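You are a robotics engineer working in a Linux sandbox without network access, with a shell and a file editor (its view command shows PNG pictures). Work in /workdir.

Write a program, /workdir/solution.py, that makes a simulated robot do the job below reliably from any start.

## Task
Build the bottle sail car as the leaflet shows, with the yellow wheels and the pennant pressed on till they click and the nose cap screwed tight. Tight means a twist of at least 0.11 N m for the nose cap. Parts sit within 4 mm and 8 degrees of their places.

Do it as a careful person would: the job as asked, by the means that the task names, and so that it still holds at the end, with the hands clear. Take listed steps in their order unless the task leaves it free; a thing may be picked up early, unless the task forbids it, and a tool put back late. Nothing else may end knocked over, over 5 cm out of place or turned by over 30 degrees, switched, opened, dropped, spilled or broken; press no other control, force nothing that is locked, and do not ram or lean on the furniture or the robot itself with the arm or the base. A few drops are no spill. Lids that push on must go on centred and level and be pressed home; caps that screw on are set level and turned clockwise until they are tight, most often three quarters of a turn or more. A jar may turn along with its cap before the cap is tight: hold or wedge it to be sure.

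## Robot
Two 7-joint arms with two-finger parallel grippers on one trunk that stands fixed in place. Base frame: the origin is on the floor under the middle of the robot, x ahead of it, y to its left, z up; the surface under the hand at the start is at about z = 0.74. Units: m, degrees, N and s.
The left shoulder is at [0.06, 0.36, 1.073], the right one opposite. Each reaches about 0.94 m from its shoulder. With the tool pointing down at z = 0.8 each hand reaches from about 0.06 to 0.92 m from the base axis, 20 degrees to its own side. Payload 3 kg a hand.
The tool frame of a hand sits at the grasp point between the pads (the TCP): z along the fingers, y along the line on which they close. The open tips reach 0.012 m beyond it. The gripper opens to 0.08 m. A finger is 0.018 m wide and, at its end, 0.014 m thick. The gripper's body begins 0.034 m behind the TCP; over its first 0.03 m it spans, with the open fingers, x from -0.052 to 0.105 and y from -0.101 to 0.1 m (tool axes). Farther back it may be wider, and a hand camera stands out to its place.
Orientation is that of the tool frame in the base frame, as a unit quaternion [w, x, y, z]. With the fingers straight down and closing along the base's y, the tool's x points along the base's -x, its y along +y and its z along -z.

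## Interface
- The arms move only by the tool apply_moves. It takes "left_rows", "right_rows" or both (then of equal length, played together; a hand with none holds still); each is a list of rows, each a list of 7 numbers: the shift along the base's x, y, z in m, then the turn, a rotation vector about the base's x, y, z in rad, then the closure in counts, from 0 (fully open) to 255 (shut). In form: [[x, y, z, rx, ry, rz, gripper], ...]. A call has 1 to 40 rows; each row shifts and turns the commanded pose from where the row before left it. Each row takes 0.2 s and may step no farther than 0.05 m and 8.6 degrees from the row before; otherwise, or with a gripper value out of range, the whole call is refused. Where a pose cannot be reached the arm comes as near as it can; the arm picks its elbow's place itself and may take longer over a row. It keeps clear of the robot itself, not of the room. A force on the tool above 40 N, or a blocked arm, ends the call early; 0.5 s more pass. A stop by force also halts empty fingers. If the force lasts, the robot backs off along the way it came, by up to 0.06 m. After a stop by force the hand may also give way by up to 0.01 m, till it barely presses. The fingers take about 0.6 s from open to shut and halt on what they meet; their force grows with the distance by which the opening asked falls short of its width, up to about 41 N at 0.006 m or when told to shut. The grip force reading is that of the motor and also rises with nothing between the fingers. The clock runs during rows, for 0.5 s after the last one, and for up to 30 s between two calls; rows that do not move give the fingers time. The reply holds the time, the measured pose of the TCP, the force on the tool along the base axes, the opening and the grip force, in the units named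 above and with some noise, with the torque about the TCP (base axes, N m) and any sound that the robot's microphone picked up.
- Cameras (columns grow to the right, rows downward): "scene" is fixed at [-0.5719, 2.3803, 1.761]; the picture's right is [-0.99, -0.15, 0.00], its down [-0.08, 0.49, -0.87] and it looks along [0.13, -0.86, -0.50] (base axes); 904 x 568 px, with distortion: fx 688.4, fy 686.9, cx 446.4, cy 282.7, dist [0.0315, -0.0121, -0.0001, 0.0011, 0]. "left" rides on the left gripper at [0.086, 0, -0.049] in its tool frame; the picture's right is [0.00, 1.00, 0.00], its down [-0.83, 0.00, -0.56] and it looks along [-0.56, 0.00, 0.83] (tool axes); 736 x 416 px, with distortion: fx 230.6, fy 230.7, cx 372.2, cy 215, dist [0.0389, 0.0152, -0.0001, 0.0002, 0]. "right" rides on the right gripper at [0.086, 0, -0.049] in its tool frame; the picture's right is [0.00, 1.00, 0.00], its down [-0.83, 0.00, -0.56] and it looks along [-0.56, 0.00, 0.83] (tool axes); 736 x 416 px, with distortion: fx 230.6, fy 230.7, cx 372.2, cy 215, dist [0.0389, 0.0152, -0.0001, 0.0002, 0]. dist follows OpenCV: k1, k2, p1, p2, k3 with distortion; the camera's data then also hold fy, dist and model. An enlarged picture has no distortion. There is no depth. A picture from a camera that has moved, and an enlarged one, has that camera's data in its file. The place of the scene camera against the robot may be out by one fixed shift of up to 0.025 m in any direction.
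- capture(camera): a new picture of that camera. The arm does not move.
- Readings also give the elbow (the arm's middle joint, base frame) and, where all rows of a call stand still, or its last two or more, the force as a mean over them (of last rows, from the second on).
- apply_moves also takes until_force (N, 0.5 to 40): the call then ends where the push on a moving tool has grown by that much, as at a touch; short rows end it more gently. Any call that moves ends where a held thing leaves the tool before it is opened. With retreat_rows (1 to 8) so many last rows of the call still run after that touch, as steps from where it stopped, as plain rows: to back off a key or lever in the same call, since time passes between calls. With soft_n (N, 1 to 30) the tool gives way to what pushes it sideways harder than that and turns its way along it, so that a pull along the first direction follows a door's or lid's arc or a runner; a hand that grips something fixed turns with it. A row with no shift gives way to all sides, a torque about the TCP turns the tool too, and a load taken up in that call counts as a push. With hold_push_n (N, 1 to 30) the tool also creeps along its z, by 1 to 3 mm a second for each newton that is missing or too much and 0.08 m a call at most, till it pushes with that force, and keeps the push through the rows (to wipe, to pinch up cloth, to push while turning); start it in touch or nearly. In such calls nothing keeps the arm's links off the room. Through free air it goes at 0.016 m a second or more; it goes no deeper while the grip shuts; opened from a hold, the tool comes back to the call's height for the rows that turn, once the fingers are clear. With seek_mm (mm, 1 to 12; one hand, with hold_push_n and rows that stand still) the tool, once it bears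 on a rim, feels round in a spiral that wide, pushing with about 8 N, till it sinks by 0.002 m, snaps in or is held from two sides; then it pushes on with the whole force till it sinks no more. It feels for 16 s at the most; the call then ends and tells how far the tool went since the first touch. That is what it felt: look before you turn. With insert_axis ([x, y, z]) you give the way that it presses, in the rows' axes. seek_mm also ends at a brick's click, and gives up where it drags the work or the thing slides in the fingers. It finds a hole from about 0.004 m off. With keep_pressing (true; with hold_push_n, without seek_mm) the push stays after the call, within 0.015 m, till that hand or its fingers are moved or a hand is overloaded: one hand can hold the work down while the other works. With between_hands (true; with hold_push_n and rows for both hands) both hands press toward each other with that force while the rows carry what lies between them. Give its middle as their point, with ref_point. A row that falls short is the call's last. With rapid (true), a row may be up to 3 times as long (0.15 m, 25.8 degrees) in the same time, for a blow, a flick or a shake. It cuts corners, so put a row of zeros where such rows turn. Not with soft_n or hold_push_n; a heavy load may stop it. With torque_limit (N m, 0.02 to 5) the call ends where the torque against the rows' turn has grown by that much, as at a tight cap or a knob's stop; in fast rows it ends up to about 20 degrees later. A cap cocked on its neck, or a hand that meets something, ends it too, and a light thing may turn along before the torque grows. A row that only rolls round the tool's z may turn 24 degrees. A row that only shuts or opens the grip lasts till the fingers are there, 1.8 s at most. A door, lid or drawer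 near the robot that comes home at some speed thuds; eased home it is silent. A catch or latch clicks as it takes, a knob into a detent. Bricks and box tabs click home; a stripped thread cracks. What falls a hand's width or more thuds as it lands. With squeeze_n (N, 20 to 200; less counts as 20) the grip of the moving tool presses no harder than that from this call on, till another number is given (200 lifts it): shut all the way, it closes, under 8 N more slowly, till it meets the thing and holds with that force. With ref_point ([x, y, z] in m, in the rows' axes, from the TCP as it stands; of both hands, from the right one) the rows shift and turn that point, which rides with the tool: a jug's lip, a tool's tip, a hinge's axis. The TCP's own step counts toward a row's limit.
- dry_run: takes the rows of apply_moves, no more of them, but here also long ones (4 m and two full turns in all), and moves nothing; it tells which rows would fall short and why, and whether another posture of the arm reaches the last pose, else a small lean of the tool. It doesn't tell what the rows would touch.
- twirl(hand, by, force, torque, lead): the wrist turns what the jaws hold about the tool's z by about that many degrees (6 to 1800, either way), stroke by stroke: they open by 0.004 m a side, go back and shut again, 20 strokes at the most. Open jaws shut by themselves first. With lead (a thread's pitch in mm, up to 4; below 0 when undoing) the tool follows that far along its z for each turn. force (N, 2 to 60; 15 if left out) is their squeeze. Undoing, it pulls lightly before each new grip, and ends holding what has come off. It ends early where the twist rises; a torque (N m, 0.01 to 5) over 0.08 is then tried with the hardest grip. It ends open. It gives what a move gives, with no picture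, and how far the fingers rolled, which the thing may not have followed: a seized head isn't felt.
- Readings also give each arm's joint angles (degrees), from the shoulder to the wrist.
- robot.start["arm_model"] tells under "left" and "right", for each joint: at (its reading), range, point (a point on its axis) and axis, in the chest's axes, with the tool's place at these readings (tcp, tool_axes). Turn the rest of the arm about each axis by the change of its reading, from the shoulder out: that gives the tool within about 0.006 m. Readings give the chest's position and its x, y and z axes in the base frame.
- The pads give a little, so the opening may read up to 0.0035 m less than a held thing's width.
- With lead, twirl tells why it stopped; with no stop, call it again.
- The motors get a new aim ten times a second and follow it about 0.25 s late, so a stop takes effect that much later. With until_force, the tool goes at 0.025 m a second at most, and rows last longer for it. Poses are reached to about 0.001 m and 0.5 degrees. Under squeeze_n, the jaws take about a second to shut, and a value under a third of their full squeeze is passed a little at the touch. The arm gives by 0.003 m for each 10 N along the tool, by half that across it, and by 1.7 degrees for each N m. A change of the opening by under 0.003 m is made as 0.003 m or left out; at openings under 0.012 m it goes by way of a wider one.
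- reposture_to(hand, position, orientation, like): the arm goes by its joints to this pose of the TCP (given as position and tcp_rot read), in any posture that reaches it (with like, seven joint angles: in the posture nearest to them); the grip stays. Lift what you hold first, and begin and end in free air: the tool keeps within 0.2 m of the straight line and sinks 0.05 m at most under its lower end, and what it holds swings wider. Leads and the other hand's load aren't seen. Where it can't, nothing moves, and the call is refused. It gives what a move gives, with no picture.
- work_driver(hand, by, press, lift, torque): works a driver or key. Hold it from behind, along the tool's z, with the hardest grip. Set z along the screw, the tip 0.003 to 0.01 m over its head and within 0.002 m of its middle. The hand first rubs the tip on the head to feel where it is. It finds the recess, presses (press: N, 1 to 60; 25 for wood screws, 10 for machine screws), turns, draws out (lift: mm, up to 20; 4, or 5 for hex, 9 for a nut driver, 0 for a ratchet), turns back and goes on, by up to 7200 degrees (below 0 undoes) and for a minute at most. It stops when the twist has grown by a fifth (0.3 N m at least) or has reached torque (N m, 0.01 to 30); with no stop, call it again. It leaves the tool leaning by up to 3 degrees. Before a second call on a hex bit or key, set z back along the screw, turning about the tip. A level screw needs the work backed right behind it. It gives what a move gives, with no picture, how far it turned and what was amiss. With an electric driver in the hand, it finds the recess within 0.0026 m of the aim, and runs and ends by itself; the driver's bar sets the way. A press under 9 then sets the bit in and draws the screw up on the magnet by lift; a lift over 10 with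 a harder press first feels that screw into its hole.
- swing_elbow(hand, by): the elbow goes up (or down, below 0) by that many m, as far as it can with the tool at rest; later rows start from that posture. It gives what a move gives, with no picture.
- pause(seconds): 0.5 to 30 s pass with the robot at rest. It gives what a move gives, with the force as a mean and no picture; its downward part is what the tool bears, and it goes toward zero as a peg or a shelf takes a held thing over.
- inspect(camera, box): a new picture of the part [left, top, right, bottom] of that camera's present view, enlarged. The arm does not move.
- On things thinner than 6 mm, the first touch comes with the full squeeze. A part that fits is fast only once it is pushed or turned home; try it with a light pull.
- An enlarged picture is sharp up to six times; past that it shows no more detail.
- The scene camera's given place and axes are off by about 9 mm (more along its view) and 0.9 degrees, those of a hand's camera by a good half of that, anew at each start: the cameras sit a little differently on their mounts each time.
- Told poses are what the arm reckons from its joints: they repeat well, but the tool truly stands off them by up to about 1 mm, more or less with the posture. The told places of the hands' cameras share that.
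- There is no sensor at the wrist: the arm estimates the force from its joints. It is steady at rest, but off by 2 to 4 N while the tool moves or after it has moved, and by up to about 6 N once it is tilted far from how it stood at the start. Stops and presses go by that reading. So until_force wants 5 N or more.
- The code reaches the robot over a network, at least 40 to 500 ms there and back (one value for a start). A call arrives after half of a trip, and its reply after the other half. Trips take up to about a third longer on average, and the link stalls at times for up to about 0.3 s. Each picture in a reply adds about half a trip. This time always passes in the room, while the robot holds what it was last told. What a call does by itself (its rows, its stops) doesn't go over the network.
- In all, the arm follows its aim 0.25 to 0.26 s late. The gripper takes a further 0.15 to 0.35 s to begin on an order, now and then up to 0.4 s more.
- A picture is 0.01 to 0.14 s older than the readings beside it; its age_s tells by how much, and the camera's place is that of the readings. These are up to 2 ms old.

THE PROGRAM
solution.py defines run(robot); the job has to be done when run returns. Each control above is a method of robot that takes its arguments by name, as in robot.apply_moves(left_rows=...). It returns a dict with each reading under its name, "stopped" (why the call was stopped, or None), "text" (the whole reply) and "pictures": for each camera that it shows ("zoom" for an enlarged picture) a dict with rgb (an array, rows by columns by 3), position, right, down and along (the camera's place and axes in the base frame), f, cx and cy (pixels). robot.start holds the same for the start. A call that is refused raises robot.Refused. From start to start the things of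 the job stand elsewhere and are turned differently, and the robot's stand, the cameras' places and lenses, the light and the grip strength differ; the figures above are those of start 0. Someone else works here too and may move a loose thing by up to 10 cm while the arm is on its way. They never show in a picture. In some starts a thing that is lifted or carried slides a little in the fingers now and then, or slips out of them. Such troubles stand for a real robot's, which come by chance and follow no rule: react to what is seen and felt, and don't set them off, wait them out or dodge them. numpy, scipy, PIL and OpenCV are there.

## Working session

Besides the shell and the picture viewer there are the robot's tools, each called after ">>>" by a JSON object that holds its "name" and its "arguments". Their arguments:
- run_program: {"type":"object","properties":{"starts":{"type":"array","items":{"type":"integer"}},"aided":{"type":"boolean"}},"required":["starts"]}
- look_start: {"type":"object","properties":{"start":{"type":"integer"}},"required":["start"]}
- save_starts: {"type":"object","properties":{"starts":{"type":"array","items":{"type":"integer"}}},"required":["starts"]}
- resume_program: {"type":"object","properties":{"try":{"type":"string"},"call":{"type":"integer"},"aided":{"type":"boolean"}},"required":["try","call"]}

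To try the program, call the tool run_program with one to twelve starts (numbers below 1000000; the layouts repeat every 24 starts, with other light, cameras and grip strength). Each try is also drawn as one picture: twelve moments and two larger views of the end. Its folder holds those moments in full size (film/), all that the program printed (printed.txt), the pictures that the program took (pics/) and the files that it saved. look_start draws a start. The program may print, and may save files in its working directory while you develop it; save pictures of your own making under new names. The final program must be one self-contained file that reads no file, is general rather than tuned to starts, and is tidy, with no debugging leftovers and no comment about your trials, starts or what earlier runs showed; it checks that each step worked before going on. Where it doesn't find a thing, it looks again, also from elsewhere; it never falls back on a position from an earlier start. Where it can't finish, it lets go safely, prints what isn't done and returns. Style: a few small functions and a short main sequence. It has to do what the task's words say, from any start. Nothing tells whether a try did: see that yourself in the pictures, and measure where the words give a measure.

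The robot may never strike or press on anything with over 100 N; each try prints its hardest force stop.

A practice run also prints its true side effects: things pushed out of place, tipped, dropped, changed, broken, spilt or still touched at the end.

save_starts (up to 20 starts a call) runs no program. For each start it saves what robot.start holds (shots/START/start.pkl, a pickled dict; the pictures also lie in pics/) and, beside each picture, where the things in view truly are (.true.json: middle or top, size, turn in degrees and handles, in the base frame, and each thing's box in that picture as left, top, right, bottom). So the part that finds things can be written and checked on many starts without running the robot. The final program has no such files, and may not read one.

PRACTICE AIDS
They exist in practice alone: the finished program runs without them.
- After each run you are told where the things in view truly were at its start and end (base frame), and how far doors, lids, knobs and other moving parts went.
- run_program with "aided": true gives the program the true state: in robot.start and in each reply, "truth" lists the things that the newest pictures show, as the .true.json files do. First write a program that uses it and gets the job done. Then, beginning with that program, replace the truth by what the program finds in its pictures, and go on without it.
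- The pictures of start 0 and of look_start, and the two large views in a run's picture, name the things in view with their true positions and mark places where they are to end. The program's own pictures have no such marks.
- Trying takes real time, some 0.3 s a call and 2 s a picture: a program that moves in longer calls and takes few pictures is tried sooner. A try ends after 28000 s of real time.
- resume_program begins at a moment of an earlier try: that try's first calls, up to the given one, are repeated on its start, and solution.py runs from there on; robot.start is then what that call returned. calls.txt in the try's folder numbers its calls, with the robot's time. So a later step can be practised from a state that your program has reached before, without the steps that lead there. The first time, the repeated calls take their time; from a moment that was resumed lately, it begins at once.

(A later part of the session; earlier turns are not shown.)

```bash
cd /workdir && sed -n 44,205p src/e_planning.py
```

```text
    def at(self, tool, posture):
        corners, balls = moved(tool, self.corners), arm_balls(self.hand.arm, posture, tool)
        cell, arm = self.hand.cell, balls[:6]
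        gap = min((corners[:, 2] - cell.floor(corners)).min(), arm[:, 2].min() - TABLE - 62,
                  cell.inset(corners)[1].min() - 10, (cell.inset(arm)[1] - WALL_ROOM).min(),
                  self.tree.query(arm, distance_upper_bound=120)[0].min() - 62,
                  (np.linalg.norm(balls[:, None] - self.balls, axis=2) - ELBOW_ROOM[:, None] - ELBOW_ROOM).min())
        if gap > 0:
            points = inv(tool)[:3] @ self.points
            points = points[:, ((points > self.low) & (points < self.high)).all(axis=0)]
            heights = np.split(self.planes[:, :3] @ points + self.planes[:, 3:], self.firsts[1:])
            gap = min(gap, *(solid.max(axis=0).min(initial=30) for solid in heights))
        return gap


@functools.lru_cache(None)
def hand_skin(width):
    return np.vstack([solid.skin(7) for solid in fingers(width) + HAND_BODY])


def joint_path(hand, start, posture, goal, goal_posture):
    """Tool poses, a row apart, that take the joints evenly from one posture to another."""
    tools = hand.arm.forward(np.linspace(posture, goal_posture, 80))[0]
    slips = np.linspace(step_between(tools[0], start), step_between(tools[-1], goal), 80)
    path = [start]
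    for tool in map(stepped, tools, slips):
        if max(gap_between(path[-1], tool) / (32, 6.3)) > 1:
            path += line(path[-1], tool, 48, 8.4)
    return path[1:] + line(path[-1], goal)


def route(hand, goal):
    """A clear way to a pose: back along the fingers and up as far as need be, across by the joints, and down.

    It comes in two legs if the elbow has to be raised before the way down.
    """
    arm, room, ends = hand.arm, Room(hand, hand.width, hand.other, hand.load), np.array([hand.pose, goal])
    gaps = np.minimum([room.at(hand.pose, hand.posture), room.at(goal, arm.solve(goal)[0][0])], 10) - 1

    def ending(posture, path, berth):
        checks = np.array([pose for a, b in zip(path, path[1:]) for pose in line(a, b, 20)])
        aways = np.linalg.norm(checks[:, None, :2, 3] - ends[:, :2, 3], axis=2)
        margins = (gaps + 0.15 * (aways - 20).clip(0)).min(axis=1).clip(max=berth)
        for tool, posture, margin in zip(checks, arm.track(posture, checks), margins):
            if room.at(tool, posture) < margin:
                return None
        return posture

    for berth, height, back in itertools.product((22, 6), (0, 30, 80, 150, 230, 320), (0, 50)):
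        backs = ends @ shift(z=-back)
        tops = [shift(z=max(0, backs[:, 2, 3].min() + height - pose[2, 3])) @ pose for pose in backs]
        (easy,), (strain,) = arm.solve(tops[1])
        if np.isinf(strain) or gaps[1] < -3:
            continue
        across = line(ends[0], backs[0], 30) + line(backs[0], tops[0], 30) + tops[:1]
        across += joint_path(hand, tops[0], list(arm.track(hand.posture, across))[-1], tops[1], easy)
        down = tops[1:] + line(tops[1], backs[1], 30) + line(backs[1], goal, 30)
        if (posture := ending(hand.posture, across, berth)) is not None:
            sags = hand.sag(posture, tops[1]) > SAG
            if ending(easy if sags else posture, down, berth) is not None and hand.can_follow(across + down):
                return [across, down] if sags else [across + down]
    return None


def travel(hand, goal, legs=None):
    """Takes a hand to a pose. If there is no way, the other hand makes room, unless it is holding something."""
    legs, other = legs or route(hand, goal), hand.other
    if not legs and not other.gripping and (away := route(other, lookout_pose(other))):
        travel(other, lookout_pose(other), away)
        legs = route(hand, goal)
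    stop = None if legs else "there is no clear way"
    for number, leg in enumerate(legs or ()):
        if number and not stop:
            hand.raise_elbow()
        stop = stop or hand.follow(leg + leg[-1:] * 2)
    if stop or max(gap_between(hand.pose, goal) / (4, 2)) > 1:
        hand.shunned.append(goal)
        raise Trouble(f"the {hand.side} hand did not arrive: {stop}")


def lookout_pose(hand, lookout=LOOKOUTS[0]):
    x, y, z, towards = lookout
    return pointing((x, y * hand.outward, z), towards * hand.outward, 10, camera_over=False)


def park(hand, lookout=LOOKOUTS[0]):
    """Takes a hand out of the way, to where its camera overlooks the table."""
    if max(gap_between(hand.pose, lookout_pose(hand, lookout))) > 4:
        travel(hand, lookout_pose(hand, lookout))


def vantages(hand, point, distance, avoid=(), elevations=(30, 45, 65), targets=()):
    """Poses from which the camera sees a point, the best first: unblocked and unlike the eyes to avoid."""
    tools = []
    for azimuth, elevation, off_axis in itertools.product(range(0, 360, 20), elevations, (10, 30, 50)):
        frame = shift(*point) @ turn(z=azimuth) @ turn(y=elevation - 90 + off_axis) @ DOWN
        tools.append(frame @ turn(y=-off_axis) @ shift(z=-distance) @ turn(y=off_axis) @ shift(*-place_of(LENS)))
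    postures, costs = hand.arm.solve(tools)
    eyes = place_of(np.array(tools) @ LENS)
    costs += np.abs(postures - hand.posture).max(axis=1) / 400
    for eye in avoid:
        costs += 2 * ((eyes - point) @ unit(eye - point) / distance) ** 2
    bodies = [body for thing in hand.cell.things if thing not in targets for body in thing.bodies()]
    bodies += [(solid, hand.other.pose) for solid in fingers(round(hand.other.width)) + HAND_BODY]
    marks = point + 8 * np.vstack([np.eye(3), -np.eye(3)[:2]])
    room = Room(hand, hand.width, hand.other, hand.load)
    usable = [i for i in np.argsort(costs)[:60] if costs[i] < np.inf and room.at(tools[i], postures[i]) > 20]
    for i in usable:
        costs[i] += 5 * np.any([solid.hides(moved(inv(pose), eyes[i]), moved(inv(pose), marks))
                                for solid, pose in bodies], axis=0).mean()
    return [tools[i] for i in sorted(usable, key=costs.__getitem__)]


def take_vantage(hand, point, distance, **wishes):
    """Brings the camera to a place from where it sees a point. Tells whether there was one."""
    for tool in vantages(hand, point, distance, **wishes)[:4]:
        if legs := route(hand, tool):
            travel(hand, tool, legs)
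            return True
    return False


Grip = collections.namedtuple("Grip", "tool width cost")
Stance = collections.namedtuple("Stance", "pose posture width")
Plan = collections.namedtuple("Plan", "cost hand width opening start end goal", defaults=(None,) * 6)


@functools.lru_cache(None)
def grips(kind):
    """The ways to hold a part with nothing but the pads touching it: the tool's pose in the part's frame."""
    offsets = np.array([(0, 0), (0, 4), (0, 8), (3, 2), (-3, 2), (6, 7), (-6, 7), (0, 11.5 if kind is FIN else 10)])
    shifts, ways = np.c_[offsets[:, 0], 0 * offsets[:, 0], -offsets[:, 1]], []
    costs = 0.04 * np.abs(offsets).sum(axis=1) + (offsets[:, 1] > 8)
    for (middle, closing, width, cost), tilt, flip in itertools.product(
            kind.pinches, range(0, 360, 10), (0,) if kind.spins else (0, 180)):
        tool = shift(*middle) @ swung(np.eye(4), Y, closing) @ turn(y=tilt) @ turn(z=flip)
        clear, skin = np.ones(len(shifts), bool), moved(inv(tool), kind.skin)
        for solid in fingers(width + 4) + HAND_BODY:
            near = skin[solid.distance(skin) < 14]
            clear[clear] = (solid.distance(near - shifts[clear, None]) > 1.4).all(axis=1)
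        ways += [Grip(tool @ shift(*shifts[i]), width, cost + costs[i]) for i in np.flatnonzero(clear)]
    return ways


def grips_on(thing):
    """The ways to hold a thing. If it is in a hand, the last one is the way it is held."""
    if not isinstance(thing.carrier, Hand):
        return grips(thing.kind)
    tool = inv(thing.offset)
    spin = turn(z=90 - heading(tool[:, 1])) if thing.kind.spins else np.eye(4)
    return grips(thing.kind) + [Grip(spin @ tool, round(thing.carrier.width + 1), 0)]


def alike_poses(kind, pose):
    """The poses in which a part would look and sit the same."""
    if not kind.spins:
        return np.array([pose])
    level = heading(pose[2, :2]) if abs(pose[2, 2]) < 0.99 else 0
    return np.array([pose @ turn(z=level + spin) for spin in range(0, 360, 15)])


def apart(poses, pose):
```

```bash
cd /workdir && cat src/f_measuring.py src/g_finding.py
```

```text
# ---------------------------------------------------------------- measuring

FLAT, RESTING, LEANING = np.array([[10, 10, 0.03, 0.02, 0.02, 10], [8, 8, 1, 0.7, 0.7, 10], [8, 8, 5, 10, 10, 10]])
GRIPPED, SLID = np.array([[4, 1, 4, 2, 6, 2], [10, 1, 10, 6, 25, 6]])
PLAY = {AXLE: [0.25, 0.25, 3, 0.3, 0.3, 0], BOTTLE: [0.5, 0.5, 2, 0.5, 0.5, 0], MAST: [0.2, 0.2, 0.5, 1, 1, 0],
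        CAP: [0.4, 0.4, 3, 1, 1, 0], SAIL: [0.5, 0.5, 1, 0.5, 0.5, 10], PENNANT: [0.3, 0.3, 1, 0.5, 0.5, 10]}


def family(thing):
    """A thing and the parts that it rides on."""
    return [thing] + (family(thing.carrier) if isinstance(thing.carrier, Thing) else [])


def doubt(thing):
    """A frame, and how far a thing may be off along and about its axes: as a rule, and at the worst."""
    if thing.carrier is None:
        return shift(*thing.middle), RESTING, LEANING
    if isinstance(thing.carrier, Hand):
        return thing.carrier.pose, GRIPPED, SLID
    play = np.array(PLAY.get(thing.kind, [0.3, 0.3, 1, 0.5, 0.5, 1]))
    return thing.pose, play, 4 * play


def measure(hands, things, points=None):
    """Fits things to a new picture from each of the hands. The first one has to be found, and the rest together."""
    views = [hand.view(things[0].corners if points is None else points) for hand in hands]
    _, hits = fit({thing: doubt(thing)[:2] for thing in things}, views, hands[0].cell.things, (2, 5, 12), views[1:],
                  hands[-1].play, doubt(things[0])[2])
    for thing, found, least in zip(things, (hits[0], np.concatenate([[]] + hits[1:])), (6 * (not things[0].carrier), 0)):
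        if found.sum() < max(0.38 * len(found) - 5, least):
            thing.vague = True
            raise Trouble(f"the {thing.kind.name} is not where it was")


def calibrate(hand, distances, elevations):
    """Finds how the camera sits on the hand, from several views of the chassis."""
    cell, car, views = hand.cell, hand.cell.car, []
    for distance in distances:
        eyes = [place_of(view.camera) for view in views]
        if take_vantage(hand, car.middle, distance, avoid=eyes, elevations=elevations, targets=[car]):
            views.append(hand.view(car.corners, 10 + 2 * hand.play[2]))
            car.pose = settled(cell, car, swung(car.pose, Z, Z))
            fit({car: (shift(*car.middle), FLAT)}, views, cell.things, (4, 12, 30), views, UNTRUED)
            if not shows(views[-1], car, cell.things, 0.45):
                raise Trouble("the chassis is not where it was")
    if len(views) < len(distances) - 1:
        raise Trouble(f"the {hand.side} camera finds no view of the chassis")
    hand.mount, hand.play = inv(views[0].told) @ views[0].camera, TRUED
    park(hand)


def misfit(thing, pose):
    """How far a thing is from a pose: distance and angle, leaving aside any spin that doesn't show."""
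    return gap_between(thing.pose, spun_like(thing.kind, pose, thing.pose))


def spun_like(kind, pose, model):
    """A pose that is as good as the given one and turned as nearly as can be like the model."""
    if not kind.spins:
        return pose
    turned = swung(model, Z, pose[:3, 2])
    return shift(*place_of(pose) - place_of(turned)) @ turned


def tool_for(thing, pose, near):
    """The tool's pose, near a given one, that brings a held thing into a pose."""
    return spun_like(thing.kind, pose, near @ thing.offset) @ inv(thing.offset)


# ---------------------------------------------------------------- finding

def lattice(xs, ys, z):
    return np.stack(np.broadcast_arrays(*np.meshgrid(xs, ys, indexing="ij"), z), axis=-1)


def balance(hand):
    """Sets a camera's gains so that the table's top has its own tint and a middling brightness."""
    view = hand.view()
    rgb = view.sample(view.rgb, lattice(range(600, 1000, 8), hand.eye[1] + np.arange(-300, 300, 8), TABLE))
    rgb = rgb[np.ptp(rgb, axis=-1) < 0.3 * rgb.max(axis=-1)]
    hand.gains = hand.gains * TABLE_TINT / np.median(rgb, axis=0)


def find_table(cell, views):
    """Finds the table's near edge and its ends by the strip of wood along that edge."""
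    ys, best = np.arange(-1100, 1100, 10.0), 0
    for yaw in np.arange(-8, 8.1, 0.5):
        grid = moved(turn(z=yaw), lattice(np.arange(380, 720, 2.0), ys, TABLE - 6))
        rgb = np.array([view.sample(view.rgb, grid) for view in views])
        warmth = (rgb[..., 0] - rgb[..., 2]) / (rgb.sum(axis=-1) + 0.05)
        strip = (warmth - np.maximum(np.roll(warmth, 7, axis=1), np.roll(warmth, -7, axis=1))).max(axis=0)
        strip = np.max([np.roll(strip, k, axis=0) for k in range(-2, 3)], axis=0).clip(0, 0.05)
        row = strip.sum(axis=1).argmax()
        if strip[row].sum() > best:
            best, run = strip[row].sum(), np.cumsum(strip[row] - 0.012)
            last = (run - np.minimum.accumulate(run)).argmax()
            first = run[:last + 1].argmin()
            cell.table = turn(z=yaw) @ shift(380 + 2 * row, (ys[first] + ys[last]) / 2)
            cell.table_half = (ys[last] - ys[first]) / 2


def find_leaflet(cell, views):
    """Finds the leaflet: a slanting sheet that is brighter than the table round its foot."""
    rim = [(0, y, 0) for y in range(-200, 201, 20)] + [(z / 2, y, z) for z in range(20, 120, 20) for y in (-212, 212)]
    inward = np.array([(5, 0, 10) if z == 0 else (0, -np.sign(y) * 10, 0) for _, y, z in rim])
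    seen = [evidence(cell, view, "paper", 1) for view in views]
    places, best = lattice(range(650, 1250, 8), range(-400, 400, 8), TABLE).reshape(-1, 1, 3), (0, None)
    for yaw in range(-39, 40, 3):
        inner, outer = (places + moved(turn(z=yaw), rim + side * inward) for side in (0.7, -1.5))
        scores = sum((view.sample(image, inner).clip(0) * view.sample(-image, outer).clip(0)).mean(axis=1)
                     for view, image in zip(views, seen))
        if scores.max() > best[0]:
            best = scores.max(), shift(*places[scores.argmax(), 0]) @ turn(z=yaw)
    if best[0] > 0.04:
        cell.things.append(Thing(LEAFLET, best[1]))


def evidence(cell, view, colour, shrink):
    """How pixels speak for (up to 0.5) or against a colour; 0 where hands or known things account for them."""
    known = [body for thing in cell.things for body in thing.bodies() if body[0].colour in (colour, "paper")]
    covered = cv2.dilate(view.paint(view.blockers + known, shrink), np.ones((3, 3)), iterations=1 + (shrink == 1))
    return (cv2.resize(view.mask(colour), covered.shape[::-1], interpolation=cv2.INTER_AREA) - 0.5) * (1 - covered)


def patches(cell, views, colour):
    """The places on the table where a colour shows, the largest first, each with the hand that saw it."""
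    found = []
    for hand, view in zip(cell.hands, views):
        shown = (evidence(cell, view, colour, 1) > 0).astype(np.uint8)
        _, _, stats, middles = cv2.connectedComponentsWithStats(shown)
        for size, middle in zip(stats[1:, cv2.CC_STAT_AREA], middles[1:]):
            place = view.at_height(middle, TABLE + 40)
            if size > 3 and min(cell.inset(place)) > -20 and place[0] < 1100:
                found.append((size * view.scale(place) ** 0.5 * hand.sees(place), hand, place))
    return [each[1:] for each in sorted(found, key=lambda each: -each[0])]


def guesses(cell, thing, up, view, place):
    """The two likeliest poses in which a thing, resting so, would account for the colour seen round a place."""
    kind, shrink, found = thing.kind, 4, []
    pad = int(min(0.4 * kind.radius + 8, 45) * view.scale(place) / shrink) + 1
    seen, pixel = np.pad(evidence(cell, view, kind.colour, shrink), pad), view.pixels(place)
    rest = settled(cell, thing, swung(np.eye(4), up, Z))
    height, margin = moved(rest, kind.spot)[2] - cell.floor(moved(rest, kind.middle)), 25 * (up is kind.stand)

    def stood(yaw, pixel):
        spot = view.at_height(pixel, cell.floor(view.at_height(pixel, TABLE + 4 + height), margin) + height)
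        return shift(*spot) @ turn(z=yaw) @ shift(*-moved(rest, kind.spot)) @ rest

    for yaw in range(0, 1 if kind.spins and abs(up[2]) == 1 else 180 if kind is BOARD else 360, 15):
        thing.pose = stood(yaw, pixel)
        shape = view.paint([body for each in cell.group(thing) for body in each.bodies()], shrink, kind.colour)
        _, overlap, _, corner = cv2.minMaxLoc(cv2.matchTemplate(seen, shape, cv2.TM_CCORR))
        thing.pose = stood(yaw, pixel + shrink * (np.array(corner) - pad))
        if overlap > 1 and min(cell.inset(thing.middle)) > 20 and (up is not kind.stand or holder_of(cell, thing)):
            found.append((overlap * Match(view, thing, 3, thing.bodies()).support() ** 2, thing.pose))
    return sorted(found, key=lambda each: -each[0])[:2]


def holder_of(cell, thing):
    """The holder, in a list, if the thing is posed as it would stand in one."""
    kind = thing.kind
    if kind.holder and cell.floor(thing.middle, 25) > TABLE and angle_between(thing.pose[2, :3], kind.stand) < 8:
        return [Thing(kind.holder, swung(thing.pose, kind.stand, Z))]
    return []


def ways_to_lie(kind, leaning):
    """The directions of a part that may point up, with their odds: on a level floor, or else leaning on something."""
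    ups = kind.stops + kind.falls
    if not leaning:
        return [(up, 0.8 if rank else 1) for rank, up in enumerate([kind.stand] * bool(kind.holder) + ups)]
    tilted = np.array([unit(turn(*25 * axis)[:3, :3] @ up) for up in ups for axis in (X, -X, Y, -Y, Z, -Z)
                       if abs(unit(up) @ axis) < 0.9])
    if kind.spins:
        tilted = np.c_[-np.hypot(*tilted[:, :2].T), 0 * tilted[:, 1], tilted[:, 2]]
    return [(up, 0.75) for up in np.unique(tilted.round(1), axis=0)]


def recognise(cell, things, place, views, helper=None):
    """If one of the things shows at a place, gives it its pose and returns it. A helper hand may add its view."""
    fitted, loose, play = [], [], np.max([hand.play for hand in cell.hands], axis=0)
    for leaning in (False, True):
        for thing in {thing.kind: thing for thing in things}.values():
            found = [(merit * odds ** 5, odds, pose) for up, odds in ways_to_lie(thing.kind, leaning)
                     for merit, pose in guesses(cell, thing, up, views[0], place)]
            for _, odds, thing.pose in sorted(found, key=lambda each: -each[0])[:6 if leaning else 4]:
                holder = holder_of(cell, thing)
                if helper and not fitted and helper.sees(thing.middle):
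                    loose = [helper.view(thing.middle, 1.4 * thing.kind.radius + 35)]
                size = FLAT if thing.kind is BOARD else LEANING if leaning else RESTING
                support, hits = fit({thing: (shift(*thing.middle), size)}, views + loose, cell.things + holder, (3, 10),
                                    loose, play, LEANING if size is RESTING and not holder else None)
                fitted.append((support * odds, share_of(hits[0]), thing, thing.pose))
        if not fitted:
            return None
        _, share, thing, thing.pose = max(fitted, key=lambda each: each[0])
        if share > 0.7 or thing.kind is BOARD or holder_of(cell, thing):
            break
    level = min(angle_between(up, thing.pose[2, :3]) for up in thing.kind.stops + thing.kind.falls) < 4
    thing.vague = not holder_of(cell, thing) and (share < 0.75 or not level and not thing.kind.spins or leaning)
    new = all(np.linalg.norm(other.middle - thing.middle) > 30 for other in cell.all(thing.kind))
    return thing if new and shows(views[0], thing, cell.things + holder_of(cell, thing)) else None


def find(cell, colour, views):
    """Looks for the lost things of one colour in both hands' pictures of the table, and takes note of them."""
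    tried = []
    while (things := [thing for thing in cell.lost if thing.kind.colour == colour]) and len(tried) < 7:
        untried = [(hand, place) for hand, place in patches(cell, views, colour)
                   if all(seer is not hand or np.linalg.norm(place - spot) > 15 for seer, spot in tried)]
        if not untried:
            break
        tried.append(untried[0])
        hand, place = untried[0]
        close = hand.view(place, 1.4 * max(thing.kind.radius for thing in things) + 15)
        if thing := recognise(cell, things, place, [close], hand.other):
            cell.note(thing)
            cell.things += holder_of(cell, thing)


def study(cell, thing):
    """Finds anew how a loose thing lies, from close by and from two sides."""
    place, reach, views = moved(thing.pose, thing.kind.spot), 1.2 * thing.kind.radius + 20, []
    for hand in sorted(cell.free_hands, key=lambda hand: np.linalg.norm(hand.eye - place)):
        while len(views) < 2 and take_vantage(hand, place, 150 + reach, elevations=(45, 65), targets=[thing],
                                              avoid=[place_of(view.camera) for view in views]):
            views.append(hand.view(place, reach))
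    cell.lose(thing)
    if not (views and recognise(cell, [thing], place, views)):
        raise Trouble(f"the {thing.kind.name} can't be made out")
    cell.note(thing)
    thing.vague = False


def still_there(cell, thing):
    """Checks on a thing from afar, and follows it if it has shifted a little."""
    before = thing.pose
    for hand in sorted(cell.hands, key=lambda hand: np.linalg.norm(hand.eye - thing.middle)):
        if hand.sees(thing.middle):
            view = hand.view(thing.corners)
            fit({thing: doubt(thing)[:2]}, [view], cell.things, (3, 8), (), hand.play)
            found = shows(view, thing, cell.things)
            if not found or max(misfit(thing, before)) < 4:
                thing.pose = before
            if found:
                return True
    return False


def survey(cell, kit=KIT):
    """Checks on the loose things and looks for lost ones, from one lookout after another."""
    for lookout in LOOKOUTS:
        for hand in cell.hands:
            park(hand, lookout)
        for thing in [thing for thing in cell.things if thing.kind in kit[2:] and thing.carrier is None]:
            if lookout is LOOKOUTS[0] and not still_there(cell, thing):
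                cell.lose(thing)
        colours = [kind.colour for kind in kit if any(thing.kind is kind for thing in cell.lost)]
        views = [hand.view() for hand in cell.hands if colours]
        for colour in dict.fromkeys(colours):
            find(cell, colour, views)
        if not any(thing.kind in kit for thing in cell.lost):
            return
    raise Trouble("out of sight: " + ", ".join(thing.kind.name for thing in cell.lost if thing.kind in kit))


def look_round(cell):
    """Finds the table and the leaflet afresh, and forgets where everything else was."""
    for hand in cell.hands:
        park(hand, LOOKOUTS[1])
        balance(hand)
    for thing in [thing for thing in cell.things if thing.kind in KIT]:
        cell.lose(thing)
    cell.things, views = [], [hand.view() for hand in cell.hands]
    find_table(cell, views)
    find_leaflet(cell, views)


def get_bearings(cell):
    """Calibrates the cameras, at first from high up and then, with everything found, from close by."""
    for kit, distances, elevations in ((KIT[:3], (400, 380, 360, 340), (55, 70)),
                                       (KIT, (320, 300, 280, 170, 150), (30, 45, 65))):
        look_round(cell)
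        survey(cell, kit)
        for hand in cell.hands:
            calibrate(hand, distances, elevations)
```

```bash
cd /workdir && cat src/h_handling.py src/j_main.py
```

```text
# ---------------------------------------------------------------- handling

def grasp(plan, thing):
    """Shuts the jaws on a thing. Tells False if a close look shows that the plan has to be made anew."""
    hand, expected = plan.hand, thing.pose
    if not hand.other.gripping:
        park(hand.other)
    hand.set_jaws(min(80, plan.width + plan.opening))
    travel(hand, plan.start @ shift(z=-45))
    measure([hand], family(thing))
    if max(misfit(thing, expected) / (4, 4)) > 1:
        return False
    tool = spun_like(thing.kind, thing.pose, expected) @ inv(expected) @ plan.start
    thin = thing.carrier is None and np.ptp(thing.corners[:, 2]) < 6  # then the fingertips have to touch the floor
    hand.go(tool @ shift(z=-20))
    hand.go(shift(z=-3 * thin) @ tool, 4, until_force=8)
    if gap_between(hand.pose, tool)[0] > 3.5 or not hand.pinch(thing.kind, plan.width):
        hand.shunned.append(tool)
        thing.vague = True
        raise Trouble(f"the jaws did not get round the {thing.kind.name}")
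    return True


def take(plan, thing):
    """Takes a thing up, or from the other hand. Tells False if the plan has to be made anew."""
    hand, carrier = plan.hand, thing.carrier
    if carrier is hand:
        return True
    if not grasp(plan, thing):
        return False
    thing.ride(hand)
    if carrier is hand.other:
        let_go(carrier)
        park(carrier)
    elif hand.go(shift(z=120 if carrier and thing.kind is SAIL else 40) @ hand.pose, 8):
        raise Trouble(f"the {thing.kind.name} did not come up")
    expected = thing.pose
    measure([hand], [thing])
    return max(misfit(thing, expected) / (5, 6)) < 1


def let_go(hand, opening=12):
    """Opens the jaws and draws the hand back."""
    if hand.held:
        hand.held.ride(None)
    hand.way_back = None
    hand.set_jaws(min(80, hand.width + opening))
    hand.go(hand.pose @ shift(z=-45), 10)


def put(plan, thing):
    """Sets a held thing down."""
    hand = plan.hand
    travel(hand, shift(z=30) @ tool_for(thing, plan.goal, plan.end))
    measure([hand], [thing])
    tool = tool_for(thing, plan.goal, hand.pose)
    tips = moved(tool, hand_skin(round(hand.width + 12)))
    tool[2, 3] += max(0, 3 - (tips[:, 2] - hand.cell.floor(tips)).min())
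    hand.follow(line(hand.pose, shift(z=5) @ tool, 5) + line(shift(z=5) @ tool, shift(z=-0.5) @ tool, 2), until_force=7)
    let_go(hand)
    measure([hand], [thing])


def lower(hand):
    """Lowers the held thing, however it lies in the hand, till it touches the table, and lets go of it."""
    cell, thing = hand.cell, hand.held
    spots = [] if thing is cell.car else stops_for(cell, thing, thing.kind.stops, near=thing.middle[:2])[:6]
    for _, spot in spots:
        above = shift(*(moved(spot, thing.kind.middle) - thing.middle)[:2]) @ hand.pose
        if legs := route(hand, above):
            travel(hand, above, legs)
            break
    hand.go(shift(z=TABLE - moved(hand.pose, hand_skin(80))[:, 2].min()) @ hand.pose, 4, until_force=6)
    let_go(hand)
    cell.lose(thing)


def nudge(cell, thing):
    """Pushes a thing that can't be gripped where it lies towards more room."""
    plan = plan_nudge(cell, thing)
    if not plan.hand:
        thing.vague = True
        raise NoRoom(f"the {thing.kind.name} can't be reached")
    hand = plan.hand
    park(hand.other)
    hand.set_jaws(0)
    travel(hand, shift(z=45) @ plan.start)
    hand.shunned.append(plan.start)
    if not hand.go(plan.start, 4, until_force=7):
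        hand.go(plan.end, 4, until_force=7)
    hand.go(shift(*10 * unit(place_of(plan.start) - place_of(plan.end)) + 50 * Z) @ hand.pose, 10)
    hand.set_jaws(80)
    cell.lose(thing)
    survey(cell)


def starts_for(cell, thing):
    """The reaches from which a thing can be taken where it is, with less room round the fingers if need be."""
    for opening in (OPENING, NARROW):
        reaches = [Reach(hand, thing, thing.pose, opening, way=45 * Z * (thing.carrier is not hand.other),
                         beside=hand.other if hand.other.held else None) for hand in cell.free_hands]
        if thing.carrier in cell.hands:
            return [Holding(thing.carrier)] + reaches
        if feasible(reaches):
            return reaches
    return []


def next_move(cell, thing, starts, ends):
    """The next move that brings a thing nearer to one of the ends: its name and its plan."""
    if (plan := plan_grip(starts, ends)).hand:
        return "straight", plan
    if not feasible(ends):
        raise NoRoom(f"there is no room to place the {thing.kind.name}")
    starts = starts[:1] if thing.carrier in cell.hands else starts
    if (plan := plan_regrip(cell, thing, starts, ends)).hand:
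        return "set down", plan
    if all(hand.held in (None, thing) for hand in cell.hands) and (plan := plan_meeting(cell, thing, starts, ends)).hand:
        return "hold up", plan
    return "set down", plan_rest(cell, thing, starts)


def prepare(cell, thing, wanted):
    """Moves a thing on till one grip brings it straight to one of the wanted reaches. Returns the plan for that."""
    for _ in range(9):
        if thing.vague and thing.carrier is None:
            study(cell, thing)
        starts, ends = starts_for(cell, thing), [end for end in wanted() if end.hand.held in (None, thing)]
        name, plan = next_move(cell, thing, starts, ends) if starts else (None, Plan(np.inf))
        if name == "straight":
            return plan
        if not plan.hand:
            if thing.carrier or len(cell.free_hands) < 2:
                break
            nudge(cell, thing)
        elif take(plan, thing):
            if name == "hold up":
                travel(plan.hand, tool_for(thing, plan.goal, plan.end))
                measure([plan.hand], [thing])
            else:
                put(plan, thing)
    if thing.carrier in cell.hands:
        lower(thing.carrier)
    raise Trouble(f"no grip on the {thing.kind.name} serves")


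def fetch(cell, thing, wanted):
    """Gets a thing into a hand with a grip that suits one of the wanted reaches."""
    for _ in range(5):
        plan = prepare(cell, thing, wanted)
        if take(plan, thing):
            return plan
    raise Trouble(f"the {thing.kind.name} keeps shifting")


def move(cell, thing, poses):
    """Sets a thing down in the handiest of some poses."""
    put(fetch(cell, thing, lambda: [Reach(hand, thing, pose) for hand in cell.hands for pose in poses]), thing)


def make_room(cell, names, yaw):
    """Chooses where the car is to stand for some steps and clears that place. Returns the car's pose there."""
    pose, area, in_way = plan_work_place(cell, [SEATS[name] for name in names], yaw)
    for thing in in_way:
        near = (thing.middle[:2] + (MIDDLE[0], np.copysign(450, thing.middle[1] - pose[1, 3]))) / 2
        up = max(thing.kind.stops, key=lambda up: unit(up) @ thing.pose[2, :3])
        move(cell, thing, [spot for _, spot in stops_for(cell, thing, [up], near=near, keep_out=area)[:8]])
    return pose


def station(cell, names, yaw):
    """Has the car stand where there is room for some steps."""
    pose = make_room(cell, names, yaw)
    if max(gap_between(swung(cell.car.pose, Z, Z), pose) / (25, 4)) > 1 or cell.car.pose[2, 2] < 0.9:
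        move(cell, cell.car, [settled(cell, cell.car, pose)])


def hold(hand, thing, like, motions=()):
    """Takes hold of a part of the car, with a tool pose like one that is given in the chassis' frame."""
    for _ in range(3):
        reach = Reach(hand, thing, thing.pose, like=hand.cell.car.pose @ like, way=0 * Z, motions=motions)
        plan = plan_grip([reach], [reach])
        if plan.hand and grasp(plan, thing):
            return
    raise NoRoom(f"the {thing.kind.name} can't be held")


# ---------------------------------------------------------------- the job

PATIENCE = 1200  # for how many seconds a step is tried again


def back_off(hand):
    """Backs a hand out of whatever was under way. It keeps a part only if that can't be set down properly."""
    cell, thing = hand.cell, hand.held
    if thing and hand.width < 1.5:
        cell.lose(thing)
    if hand.held and hand.way_back is not None:
        hand.go(hand.way_back, 3, 2)
        hand.way_back = None
    try:
        if hand.held and thing is not cell.car:
            measure([hand], [thing])
            if not (plan := plan_rest(cell, thing, [Holding(hand)], thing.middle[:2])).hand:
                return
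            put(plan, thing)
    except Trouble as trouble:
        print(trouble)
    if hand.held:
        lower(hand)
    elif hand.closure:
        let_go(hand)
    hand.set_jaws(80)


def recover(cell):
    for hand in sorted(cell.hands, key=lambda hand: not hand.gripping or hand.held in (None, cell.car)):
        back_off(hand)


def fill(cell, name):
    """Fills a seat, unless that is done."""
    if name not in cell.built:
        save(cell, name.replace(" ", "_"))
        survey(cell)
        {AXLE: fit_axles, WHEEL: fit_wheel, CAP: fit_cap}.get(SEATS[name].kind, fit_from_above)(cell, name)


def persist(cell, step, *arguments):
    """Does a step, and after trouble backs off and does it again. Tells whether it worked in the end."""
    deadline = cell.reply["t"] + PATIENCE
    for attempt in range(10):
        if cell.reply["t"] > deadline:
            break
        try:
            if attempt:
                recover(cell)
            step(cell, *arguments)
            return True
        except Trouble as trouble:
            print(f"{trouble}; backing off")
            log("TROUBLE", trouble)
            if isinstance(trouble, NoRoom) or attempt % 4 == 3:
                cell.shunned.append(stand_of(cell.car))
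    return False


def stand_clear(cell):
    """Leaves the hands empty, open and away from the car."""
    for hand in cell.hands:
        if hand.held:
            lower(hand)
    for hand in cell.hands:
        park(hand)


def run(robot):
    cell = Cell(robot)
    resume(cell)
    checked = ((cell.ready or persist(cell, get_bearings)) and all(persist(cell, fill, name) for name in SEATS)
               and persist(cell, check_over))
    persist(cell, stand_clear)
    missing = [name for name in SEATS if name not in cell.built] + ["the last check"] * (not checked)
    print("Not done: " + ", ".join(missing) if missing else "The sail car is built.")
```

```bash
cd /workdir && cat src/i_assembly.py
```

```text
# ---------------------------------------------------------------- assembling

TIGHT = 0.11  # the twist of a tight cap, in N m


def way_out(cell, seat):
    return Z if seat.kind is BOTTLE else cell.seat_pose(seat)[:3, 2]


def mouth_of(cell, seat):
    """Where a part first meets its seat."""
    return place_of(cell.seat_pose(seat)) + (seat.stroke + seat.kind.corners[:, 2].min()) * way_out(cell, seat)


def loose_parts(cell, kind):
    """The loose parts of a kind, the handiest first."""
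    parts = [thing for thing in cell.all(kind) if thing not in cell.built.values()]
    if not parts:
        raise Trouble(f"no {kind.name} is in sight")
    return sorted(parts, key=lambda part: (part.carrier is None, np.linalg.norm(part.middle - cell.car.middle)))


def seat_reaches(cell, part, seat, car_pose, spins=(0,)):
    """The ways in which the hands can bring a part to its seat when the car stands in a given pose."""
    motion = car_pose @ inv(cell.car.pose)
    pose, way = motion @ cell.seat_pose(seat), motion[:3, :3] @ way_out(cell, seat) * (seat.stroke + 15)
    like = car_pose @ seat.tool if seat.side else None
    return [Reach(hand, part, pose @ turn(z=spin), 10, like, way, swings(seat, pose), car_pose, cost=2 * bool(spin))
            for hand in cell.hands if seat.side in (None, hand.side) for spin in spins]


def fetch_for(cell, seat, car_pose, spins=(0,)):
    part = loose_parts(cell, seat.kind)[0]
    return part, fetch(cell, part, lambda: seat_reaches(cell, part, seat, car_pose, spins))


def tool_at(plan, part, seat, out):
    """The tool's pose that has the part so far out of its seat."""
    cell = plan.hand.cell
    return shift(*out * way_out(cell, seat)) @ tool_for(part, cell.seat_pose(seat), plan.end)


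def sight(hand, part, seat):
    """Measures a part and what it goes onto, with both cameras."""
    cell, base = hand.cell, hand.cell.built[seat.base]
    points = np.vstack([part.corners, mouth_of(cell, seat) + 35 * np.r_[np.eye(3), -np.eye(3)]])
    riders = [] if base is cell.car else cell.group(base)[1:]
    measure([hand, hand.other], [part] + family(base) + riders, points)


def stand_by(plan):
    """Brings a held part near its seat, ahead of the other hand."""
    travel(plan.hand, shift(*30 * plan.goal[:3, 2] + 20 * Z) @ plan.end)


def line_up(plan, part, seat):
    """Brings a held part to just before its seat."""
    hand, cell = plan.hand, plan.hand.cell
    travel(hand, tool_at(plan, part, seat, seat.stroke + 15))
    if seat.hold is None:
        take_vantage(hand.other, mouth_of(cell, seat) + 7 * Z, 280, avoid=[hand.eye], elevations=(5, 20, 35),
                     targets=[part, cell.built[seat.base]])
    hand.way_back = hand.pose
    sight(hand, part, seat)
    hand.go(tool_at(plan, part, seat, seat.stroke + 4), 4, 2)
    sight(hand, part, seat)


def standing(cell, part, seat):
    """How far a part is out of its seat, and how far its tip is off the seat's line."""
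    home, way = cell.seat_pose(seat), way_out(cell, seat)
    tip = (0, 0, part.kind.corners[:, 2].min())
    away = moved(part.pose, tip) - moved(home, tip)
    return away @ way, np.linalg.norm(np.cross(away, way))


def slide_in(plan, part, seat, short=0.0):
    """Slides a lined-up part in, up to short of home. If it meets the rim, it is tried again a little aside."""
    hand, cell = plan.hand, plan.hand.cell
    across = swung(np.eye(4), Z, way_out(cell, seat))[:3, :2]
    for aside in ((0, 0), (0, 0), (1, 0), (-1, 0), (0, 1), (0, -1)):
        before, inside = (shift(*across @ aside) @ tool_at(plan, part, seat, seat.stroke + out) for out in (2.5, -7))
        hand.follow([before] + line(before, inside, 1.2), until_force=6)
        for attempt in range(4):
            sight(hand, part, seat)
            out, off = standing(cell, part, seat)
            log("stands", out, off)
            if attempt and out < short + 2.2 and off < 3:
                return
            if attempt == 3 or out > seat.stroke - 4.5 or off > 2.5:
                break
            hand.go(tool_at(plan, part, seat, short - 0.5), 4, until_force=7 + 1.5 * attempt)
        hand.go(tool_at(plan, part, seat, seat.stroke + 4), 4, 2)
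        sight(hand, part, seat)
    hand.shunned.append(plan.end)
    raise Trouble(f"the {part.kind.name} does not go in")


def leave(hand, part, name):
    """Lets go of a part in its seat."""
    cell, seat = hand.cell, SEATS[name]
    part.ride(cell.built[seat.base])
    part.offset, cell.built[name] = seat.pose, part
    let_go(hand, 10)


def push(plan, part, seat, limit):
    """Pushes a lined-up part on, bit by bit, till it clicks or the force is at the limit. Tells the arms' give."""
    hand, cell = plan.hand, plan.hand.cell
    way, idle, clicks = way_out(cell, seat), hand.force, cell.clicks
    start, pushed = standing(cell, part, seat)[0], 0
    while cell.clicks == clicks and (hand.force - idle) @ way < limit and pushed < start + 3 + 1.3 * limit:
        step = 3 if limit > 20 and (hand.force - idle) @ way < 10 else 1.5
        pushed += step
        hand.follow([shift(*-step * way) @ hand.pose] * 3)
        log("push", pushed, "out %.1f off %.1f" % standing(cell, part, seat), "F %.1f" % ((hand.force - idle) @ way), hand.force - idle, hand.other.force)
    return pushed - start + standing(cell, part, seat)[0]


def press_on(plan, part, name):
    """Presses a lined-up part on till it clicks, and lets go of it."""
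    hand, cell, seat = plan.hand, plan.hand.cell, SEATS[name]
    clicks, give = cell.clicks, push(plan, part, seat, 33)
    hand.follow([shift(*give * way_out(cell, seat)) @ hand.pose] * 3)
    state(hand, "eased")
    if cell.clicks == clicks:
        raise Trouble(f"the {name} did not click")
    leave(hand, part, name)


def fit_axles(cell, name):
    """The right hand holds the chassis just above the table while the left one slides the axles in."""
    car, place = cell.car, make_room(cell, AXLES + WHEELS, 180)
    raised, names = shift(z=15) @ place, AXLES[AXLES.index(name):]
    for axle, name in zip(loose_parts(cell, AXLE), names):
        prepare(cell, axle, lambda: seat_reaches(cell, axle, SEATS[name], raised))
    carry = fetch(cell, car, lambda: [Reach(cell.right, car, raised, like=raised @ BY_POSTS)])
    travel(cell.right, raised @ inv(car.offset))
    for name in names:
        axle, plan = fetch_for(cell, SEATS[name], car.pose)
        line_up(plan, axle, SEATS[name])
        slide_in(plan, axle, SEATS[name])
        leave(cell.left, axle, name)
    park(cell.left)
    put(carry._replace(goal=settled(cell, car, place)), car)


def levelled(car):
    """The car's pose when it is tipped up level about its red wheels and clear of the table."""
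    pose = swung(car.pose, Z, Z, moved(car.pose, (0, -30.5, -21)))
    return shift(z=TABLE + 23 - pose[2, 3]) @ pose


def fit_wheel(cell, name):
    """The left hand holds an axle level by its red wheel while the right one presses a yellow wheel on."""
    car, seat, holder = cell.car, SEATS[name], cell.left
    station(cell, WHEELS, 180)
    wheel, plan = fetch_for(cell, seat, levelled(car))
    stand_by(plan)
    hold(holder, cell.built[seat.base], seat.hold, [levelled(car) @ inv(car.pose)])
    car.ride(holder)
    holder.go(levelled(car) @ inv(car.offset), 3, 2)
    measure([holder], family(cell.built[seat.base]))
    line_up(plan, wheel, seat)
    plan.hand.follow([tool_at(plan, wheel, seat, seat.stroke + 2)] * 3)
    press_on(plan, wheel, name)
    park(plan.hand)
    holder.go(shift(z=-2) @ holder.pose)
    let_go(holder)


def screw_tight(hand, cap, seat):
    """Turns the cap clockwise till three strokes running have ended tight. Tells whether they did.

    The twist of a stroke is what the two hands feel go when the jaws open.
    """
    holder, axis, start, twists = hand.other, hand.cell.seat_pose(seat), hand.pose, []
    while True:
        stop = hand.follow([axis @ shift(z=-0.6) @ turn(z=-angle) @ inv(axis) @ hand.pose
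                            for angle in range(0, STROKE + 1, 5)], torque_limit=0.4)
        strain = hand.torque - holder.torque
        hand.set_jaws(40)
        twists.append(0.4 if "torque" in (stop or "") else (strain - hand.torque + holder.torque) @ axis[:3, 2] / 2)
        log("stroke", len(twists), "%.2f" % twists[-1], stop or "")
        hand.go(shift(*-min(0.3 * len(twists), 4.5) * axis[:3, 2]) @ start, 20, 7)
        tight = len(twists) > 3 and min(twists[-3:]) > TIGHT
        if tight or len(twists) == 32:
            return tight
        if not hand.pinch(CAP, 32):
            hand.cell.lose(cap)
            raise Trouble("the cap has come off")


def fit_cap(cell, name):
    """The right hand holds the bottle while the left one screws the cap on."""
    seat, hand, bottle = SEATS[name], cell.left, cell.built["bottle"]
    station(cell, [name], -90)
    cap, plan = fetch_for(cell, seat, cell.car.pose)
    stand_by(plan)
    hold(cell.right, bottle, seat.hold)
    plan = plan._replace(end=swings(seat, cell.seat_pose(seat))[0] @ plan.end)
    line_up(plan, cap, seat)
    hand.follow([tool_at(plan, cap, seat, seat.stroke + 2)] * 3)
    push(plan, cap, seat, 4)
    sight(hand, cap, seat)
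    log("cap stands", standing(cell, cap, seat))
    if standing(cell, cap, seat)[0] > 7.5:
        raise Trouble("the cap does not go over the neck")
    cap.ride(bottle)
    tight = screw_tight(hand, cap, seat)
    cap.offset = shift(z=1) @ seat.pose
    measure([hand], family(cap))
    log("cap ends", standing(cell, cap, seat), six(cap.offset))
    if standing(cell, cap, seat)[0] > 2.8:
        hand.pinch(CAP, 32)
        cap.ride(hand)
        raise Trouble("the cap does not screw down")
    if not tight:
        print("The cap is screwed down, but it may not be tight.")
    leave(hand, cap, name)
    let_go(cell.right)


def fit_from_above(cell, name):
    """Lowers a part into its seat while the other hand's camera watches.

    A part for the mast that can't be brought pointing aft is set on it pointing elsewhere, and taken anew from there.
    """
    seat, short = SEATS[name], 3 * (name == "pennant")
    if name == "bottle" or shyness(stand_of(cell.car), cell.shunned):
        station(cell, ["cap"], -90)
    part, plan = fetch_for(cell, seat, cell.car.pose, range(0, 360, 30) if seat.base == "mast" else (0,))
    if gap_between(plan.goal, cell.seat_pose(seat))[1] > 15 and not part.kind.spins:
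        loosely = seat._replace(pose=inv(cell.built["mast"].pose) @ plan.goal)
        line_up(plan, part, loosely)
        slide_in(plan, part, loosely, short)
        part.ride(cell.built["mast"])
        let_go(plan.hand, 10)
        part, plan = fetch_for(cell, seat, cell.car.pose)
    line_up(plan, part, seat)
    slide_in(plan, part, seat, short)
    if short:
        press_on(plan, part, name)
    else:
        leave(plan.hand, part, name)


def set_right(cell, name):
    """Takes hold of a part that has shifted or turned in its seat, and moves it back."""
    part, seat = cell.built[name], SEATS[name]
    plan = plan_grip(*([Reach(hand, part, pose, 10, way=0 * Z) for hand in cell.hands]
                       for pose in (part.pose, cell.seat_pose(seat))))
    if not plan.hand:
        raise Trouble(f"the {name} can't be set right")
    if grasp(plan, part):
        hand, lift = plan.hand, shift(z=1.5 * (name == "sail"))  # off its collar, or the mast would turn along
        goal = spun_like(part.kind, cell.seat_pose(seat), part.pose) @ inv(part.pose) @ hand.pose
        hand.follow([lift @ pose for pose in [hand.pose] * 2 + line(hand.pose, goal, 2, 3)] + [goal] * 3)
        part.offset = seat.pose
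        let_go(hand, 10)


def check_over(cell):
    """Looks the built car over from two sides, and sets right what is askew."""
    for _ in range(6):
        survey(cell)
        parts = cell.group(cell.car)
        for hand in cell.hands:
            take_vantage(hand, cell.car.middle + 60 * Z, 330, avoid=[hand.other.eye], targets=parts)
        measure(cell.hands, parts, np.vstack([part.corners for part in parts]))
        for name in cell.built: name in SEATS and log("FINAL", name, misfit(cell.built[name], cell.seat_pose(SEATS[name])))
        askew = [name for name in ("bottle", "fin", "pennant", "sail")
                 if name in cell.built and max(misfit(cell.built[name], cell.seat_pose(SEATS[name])) / (3, 4)) > 1]
        if not askew:
            return
        set_right(cell, askew[0])
    raise Trouble(f"the {askew[0]} stays askew")
```

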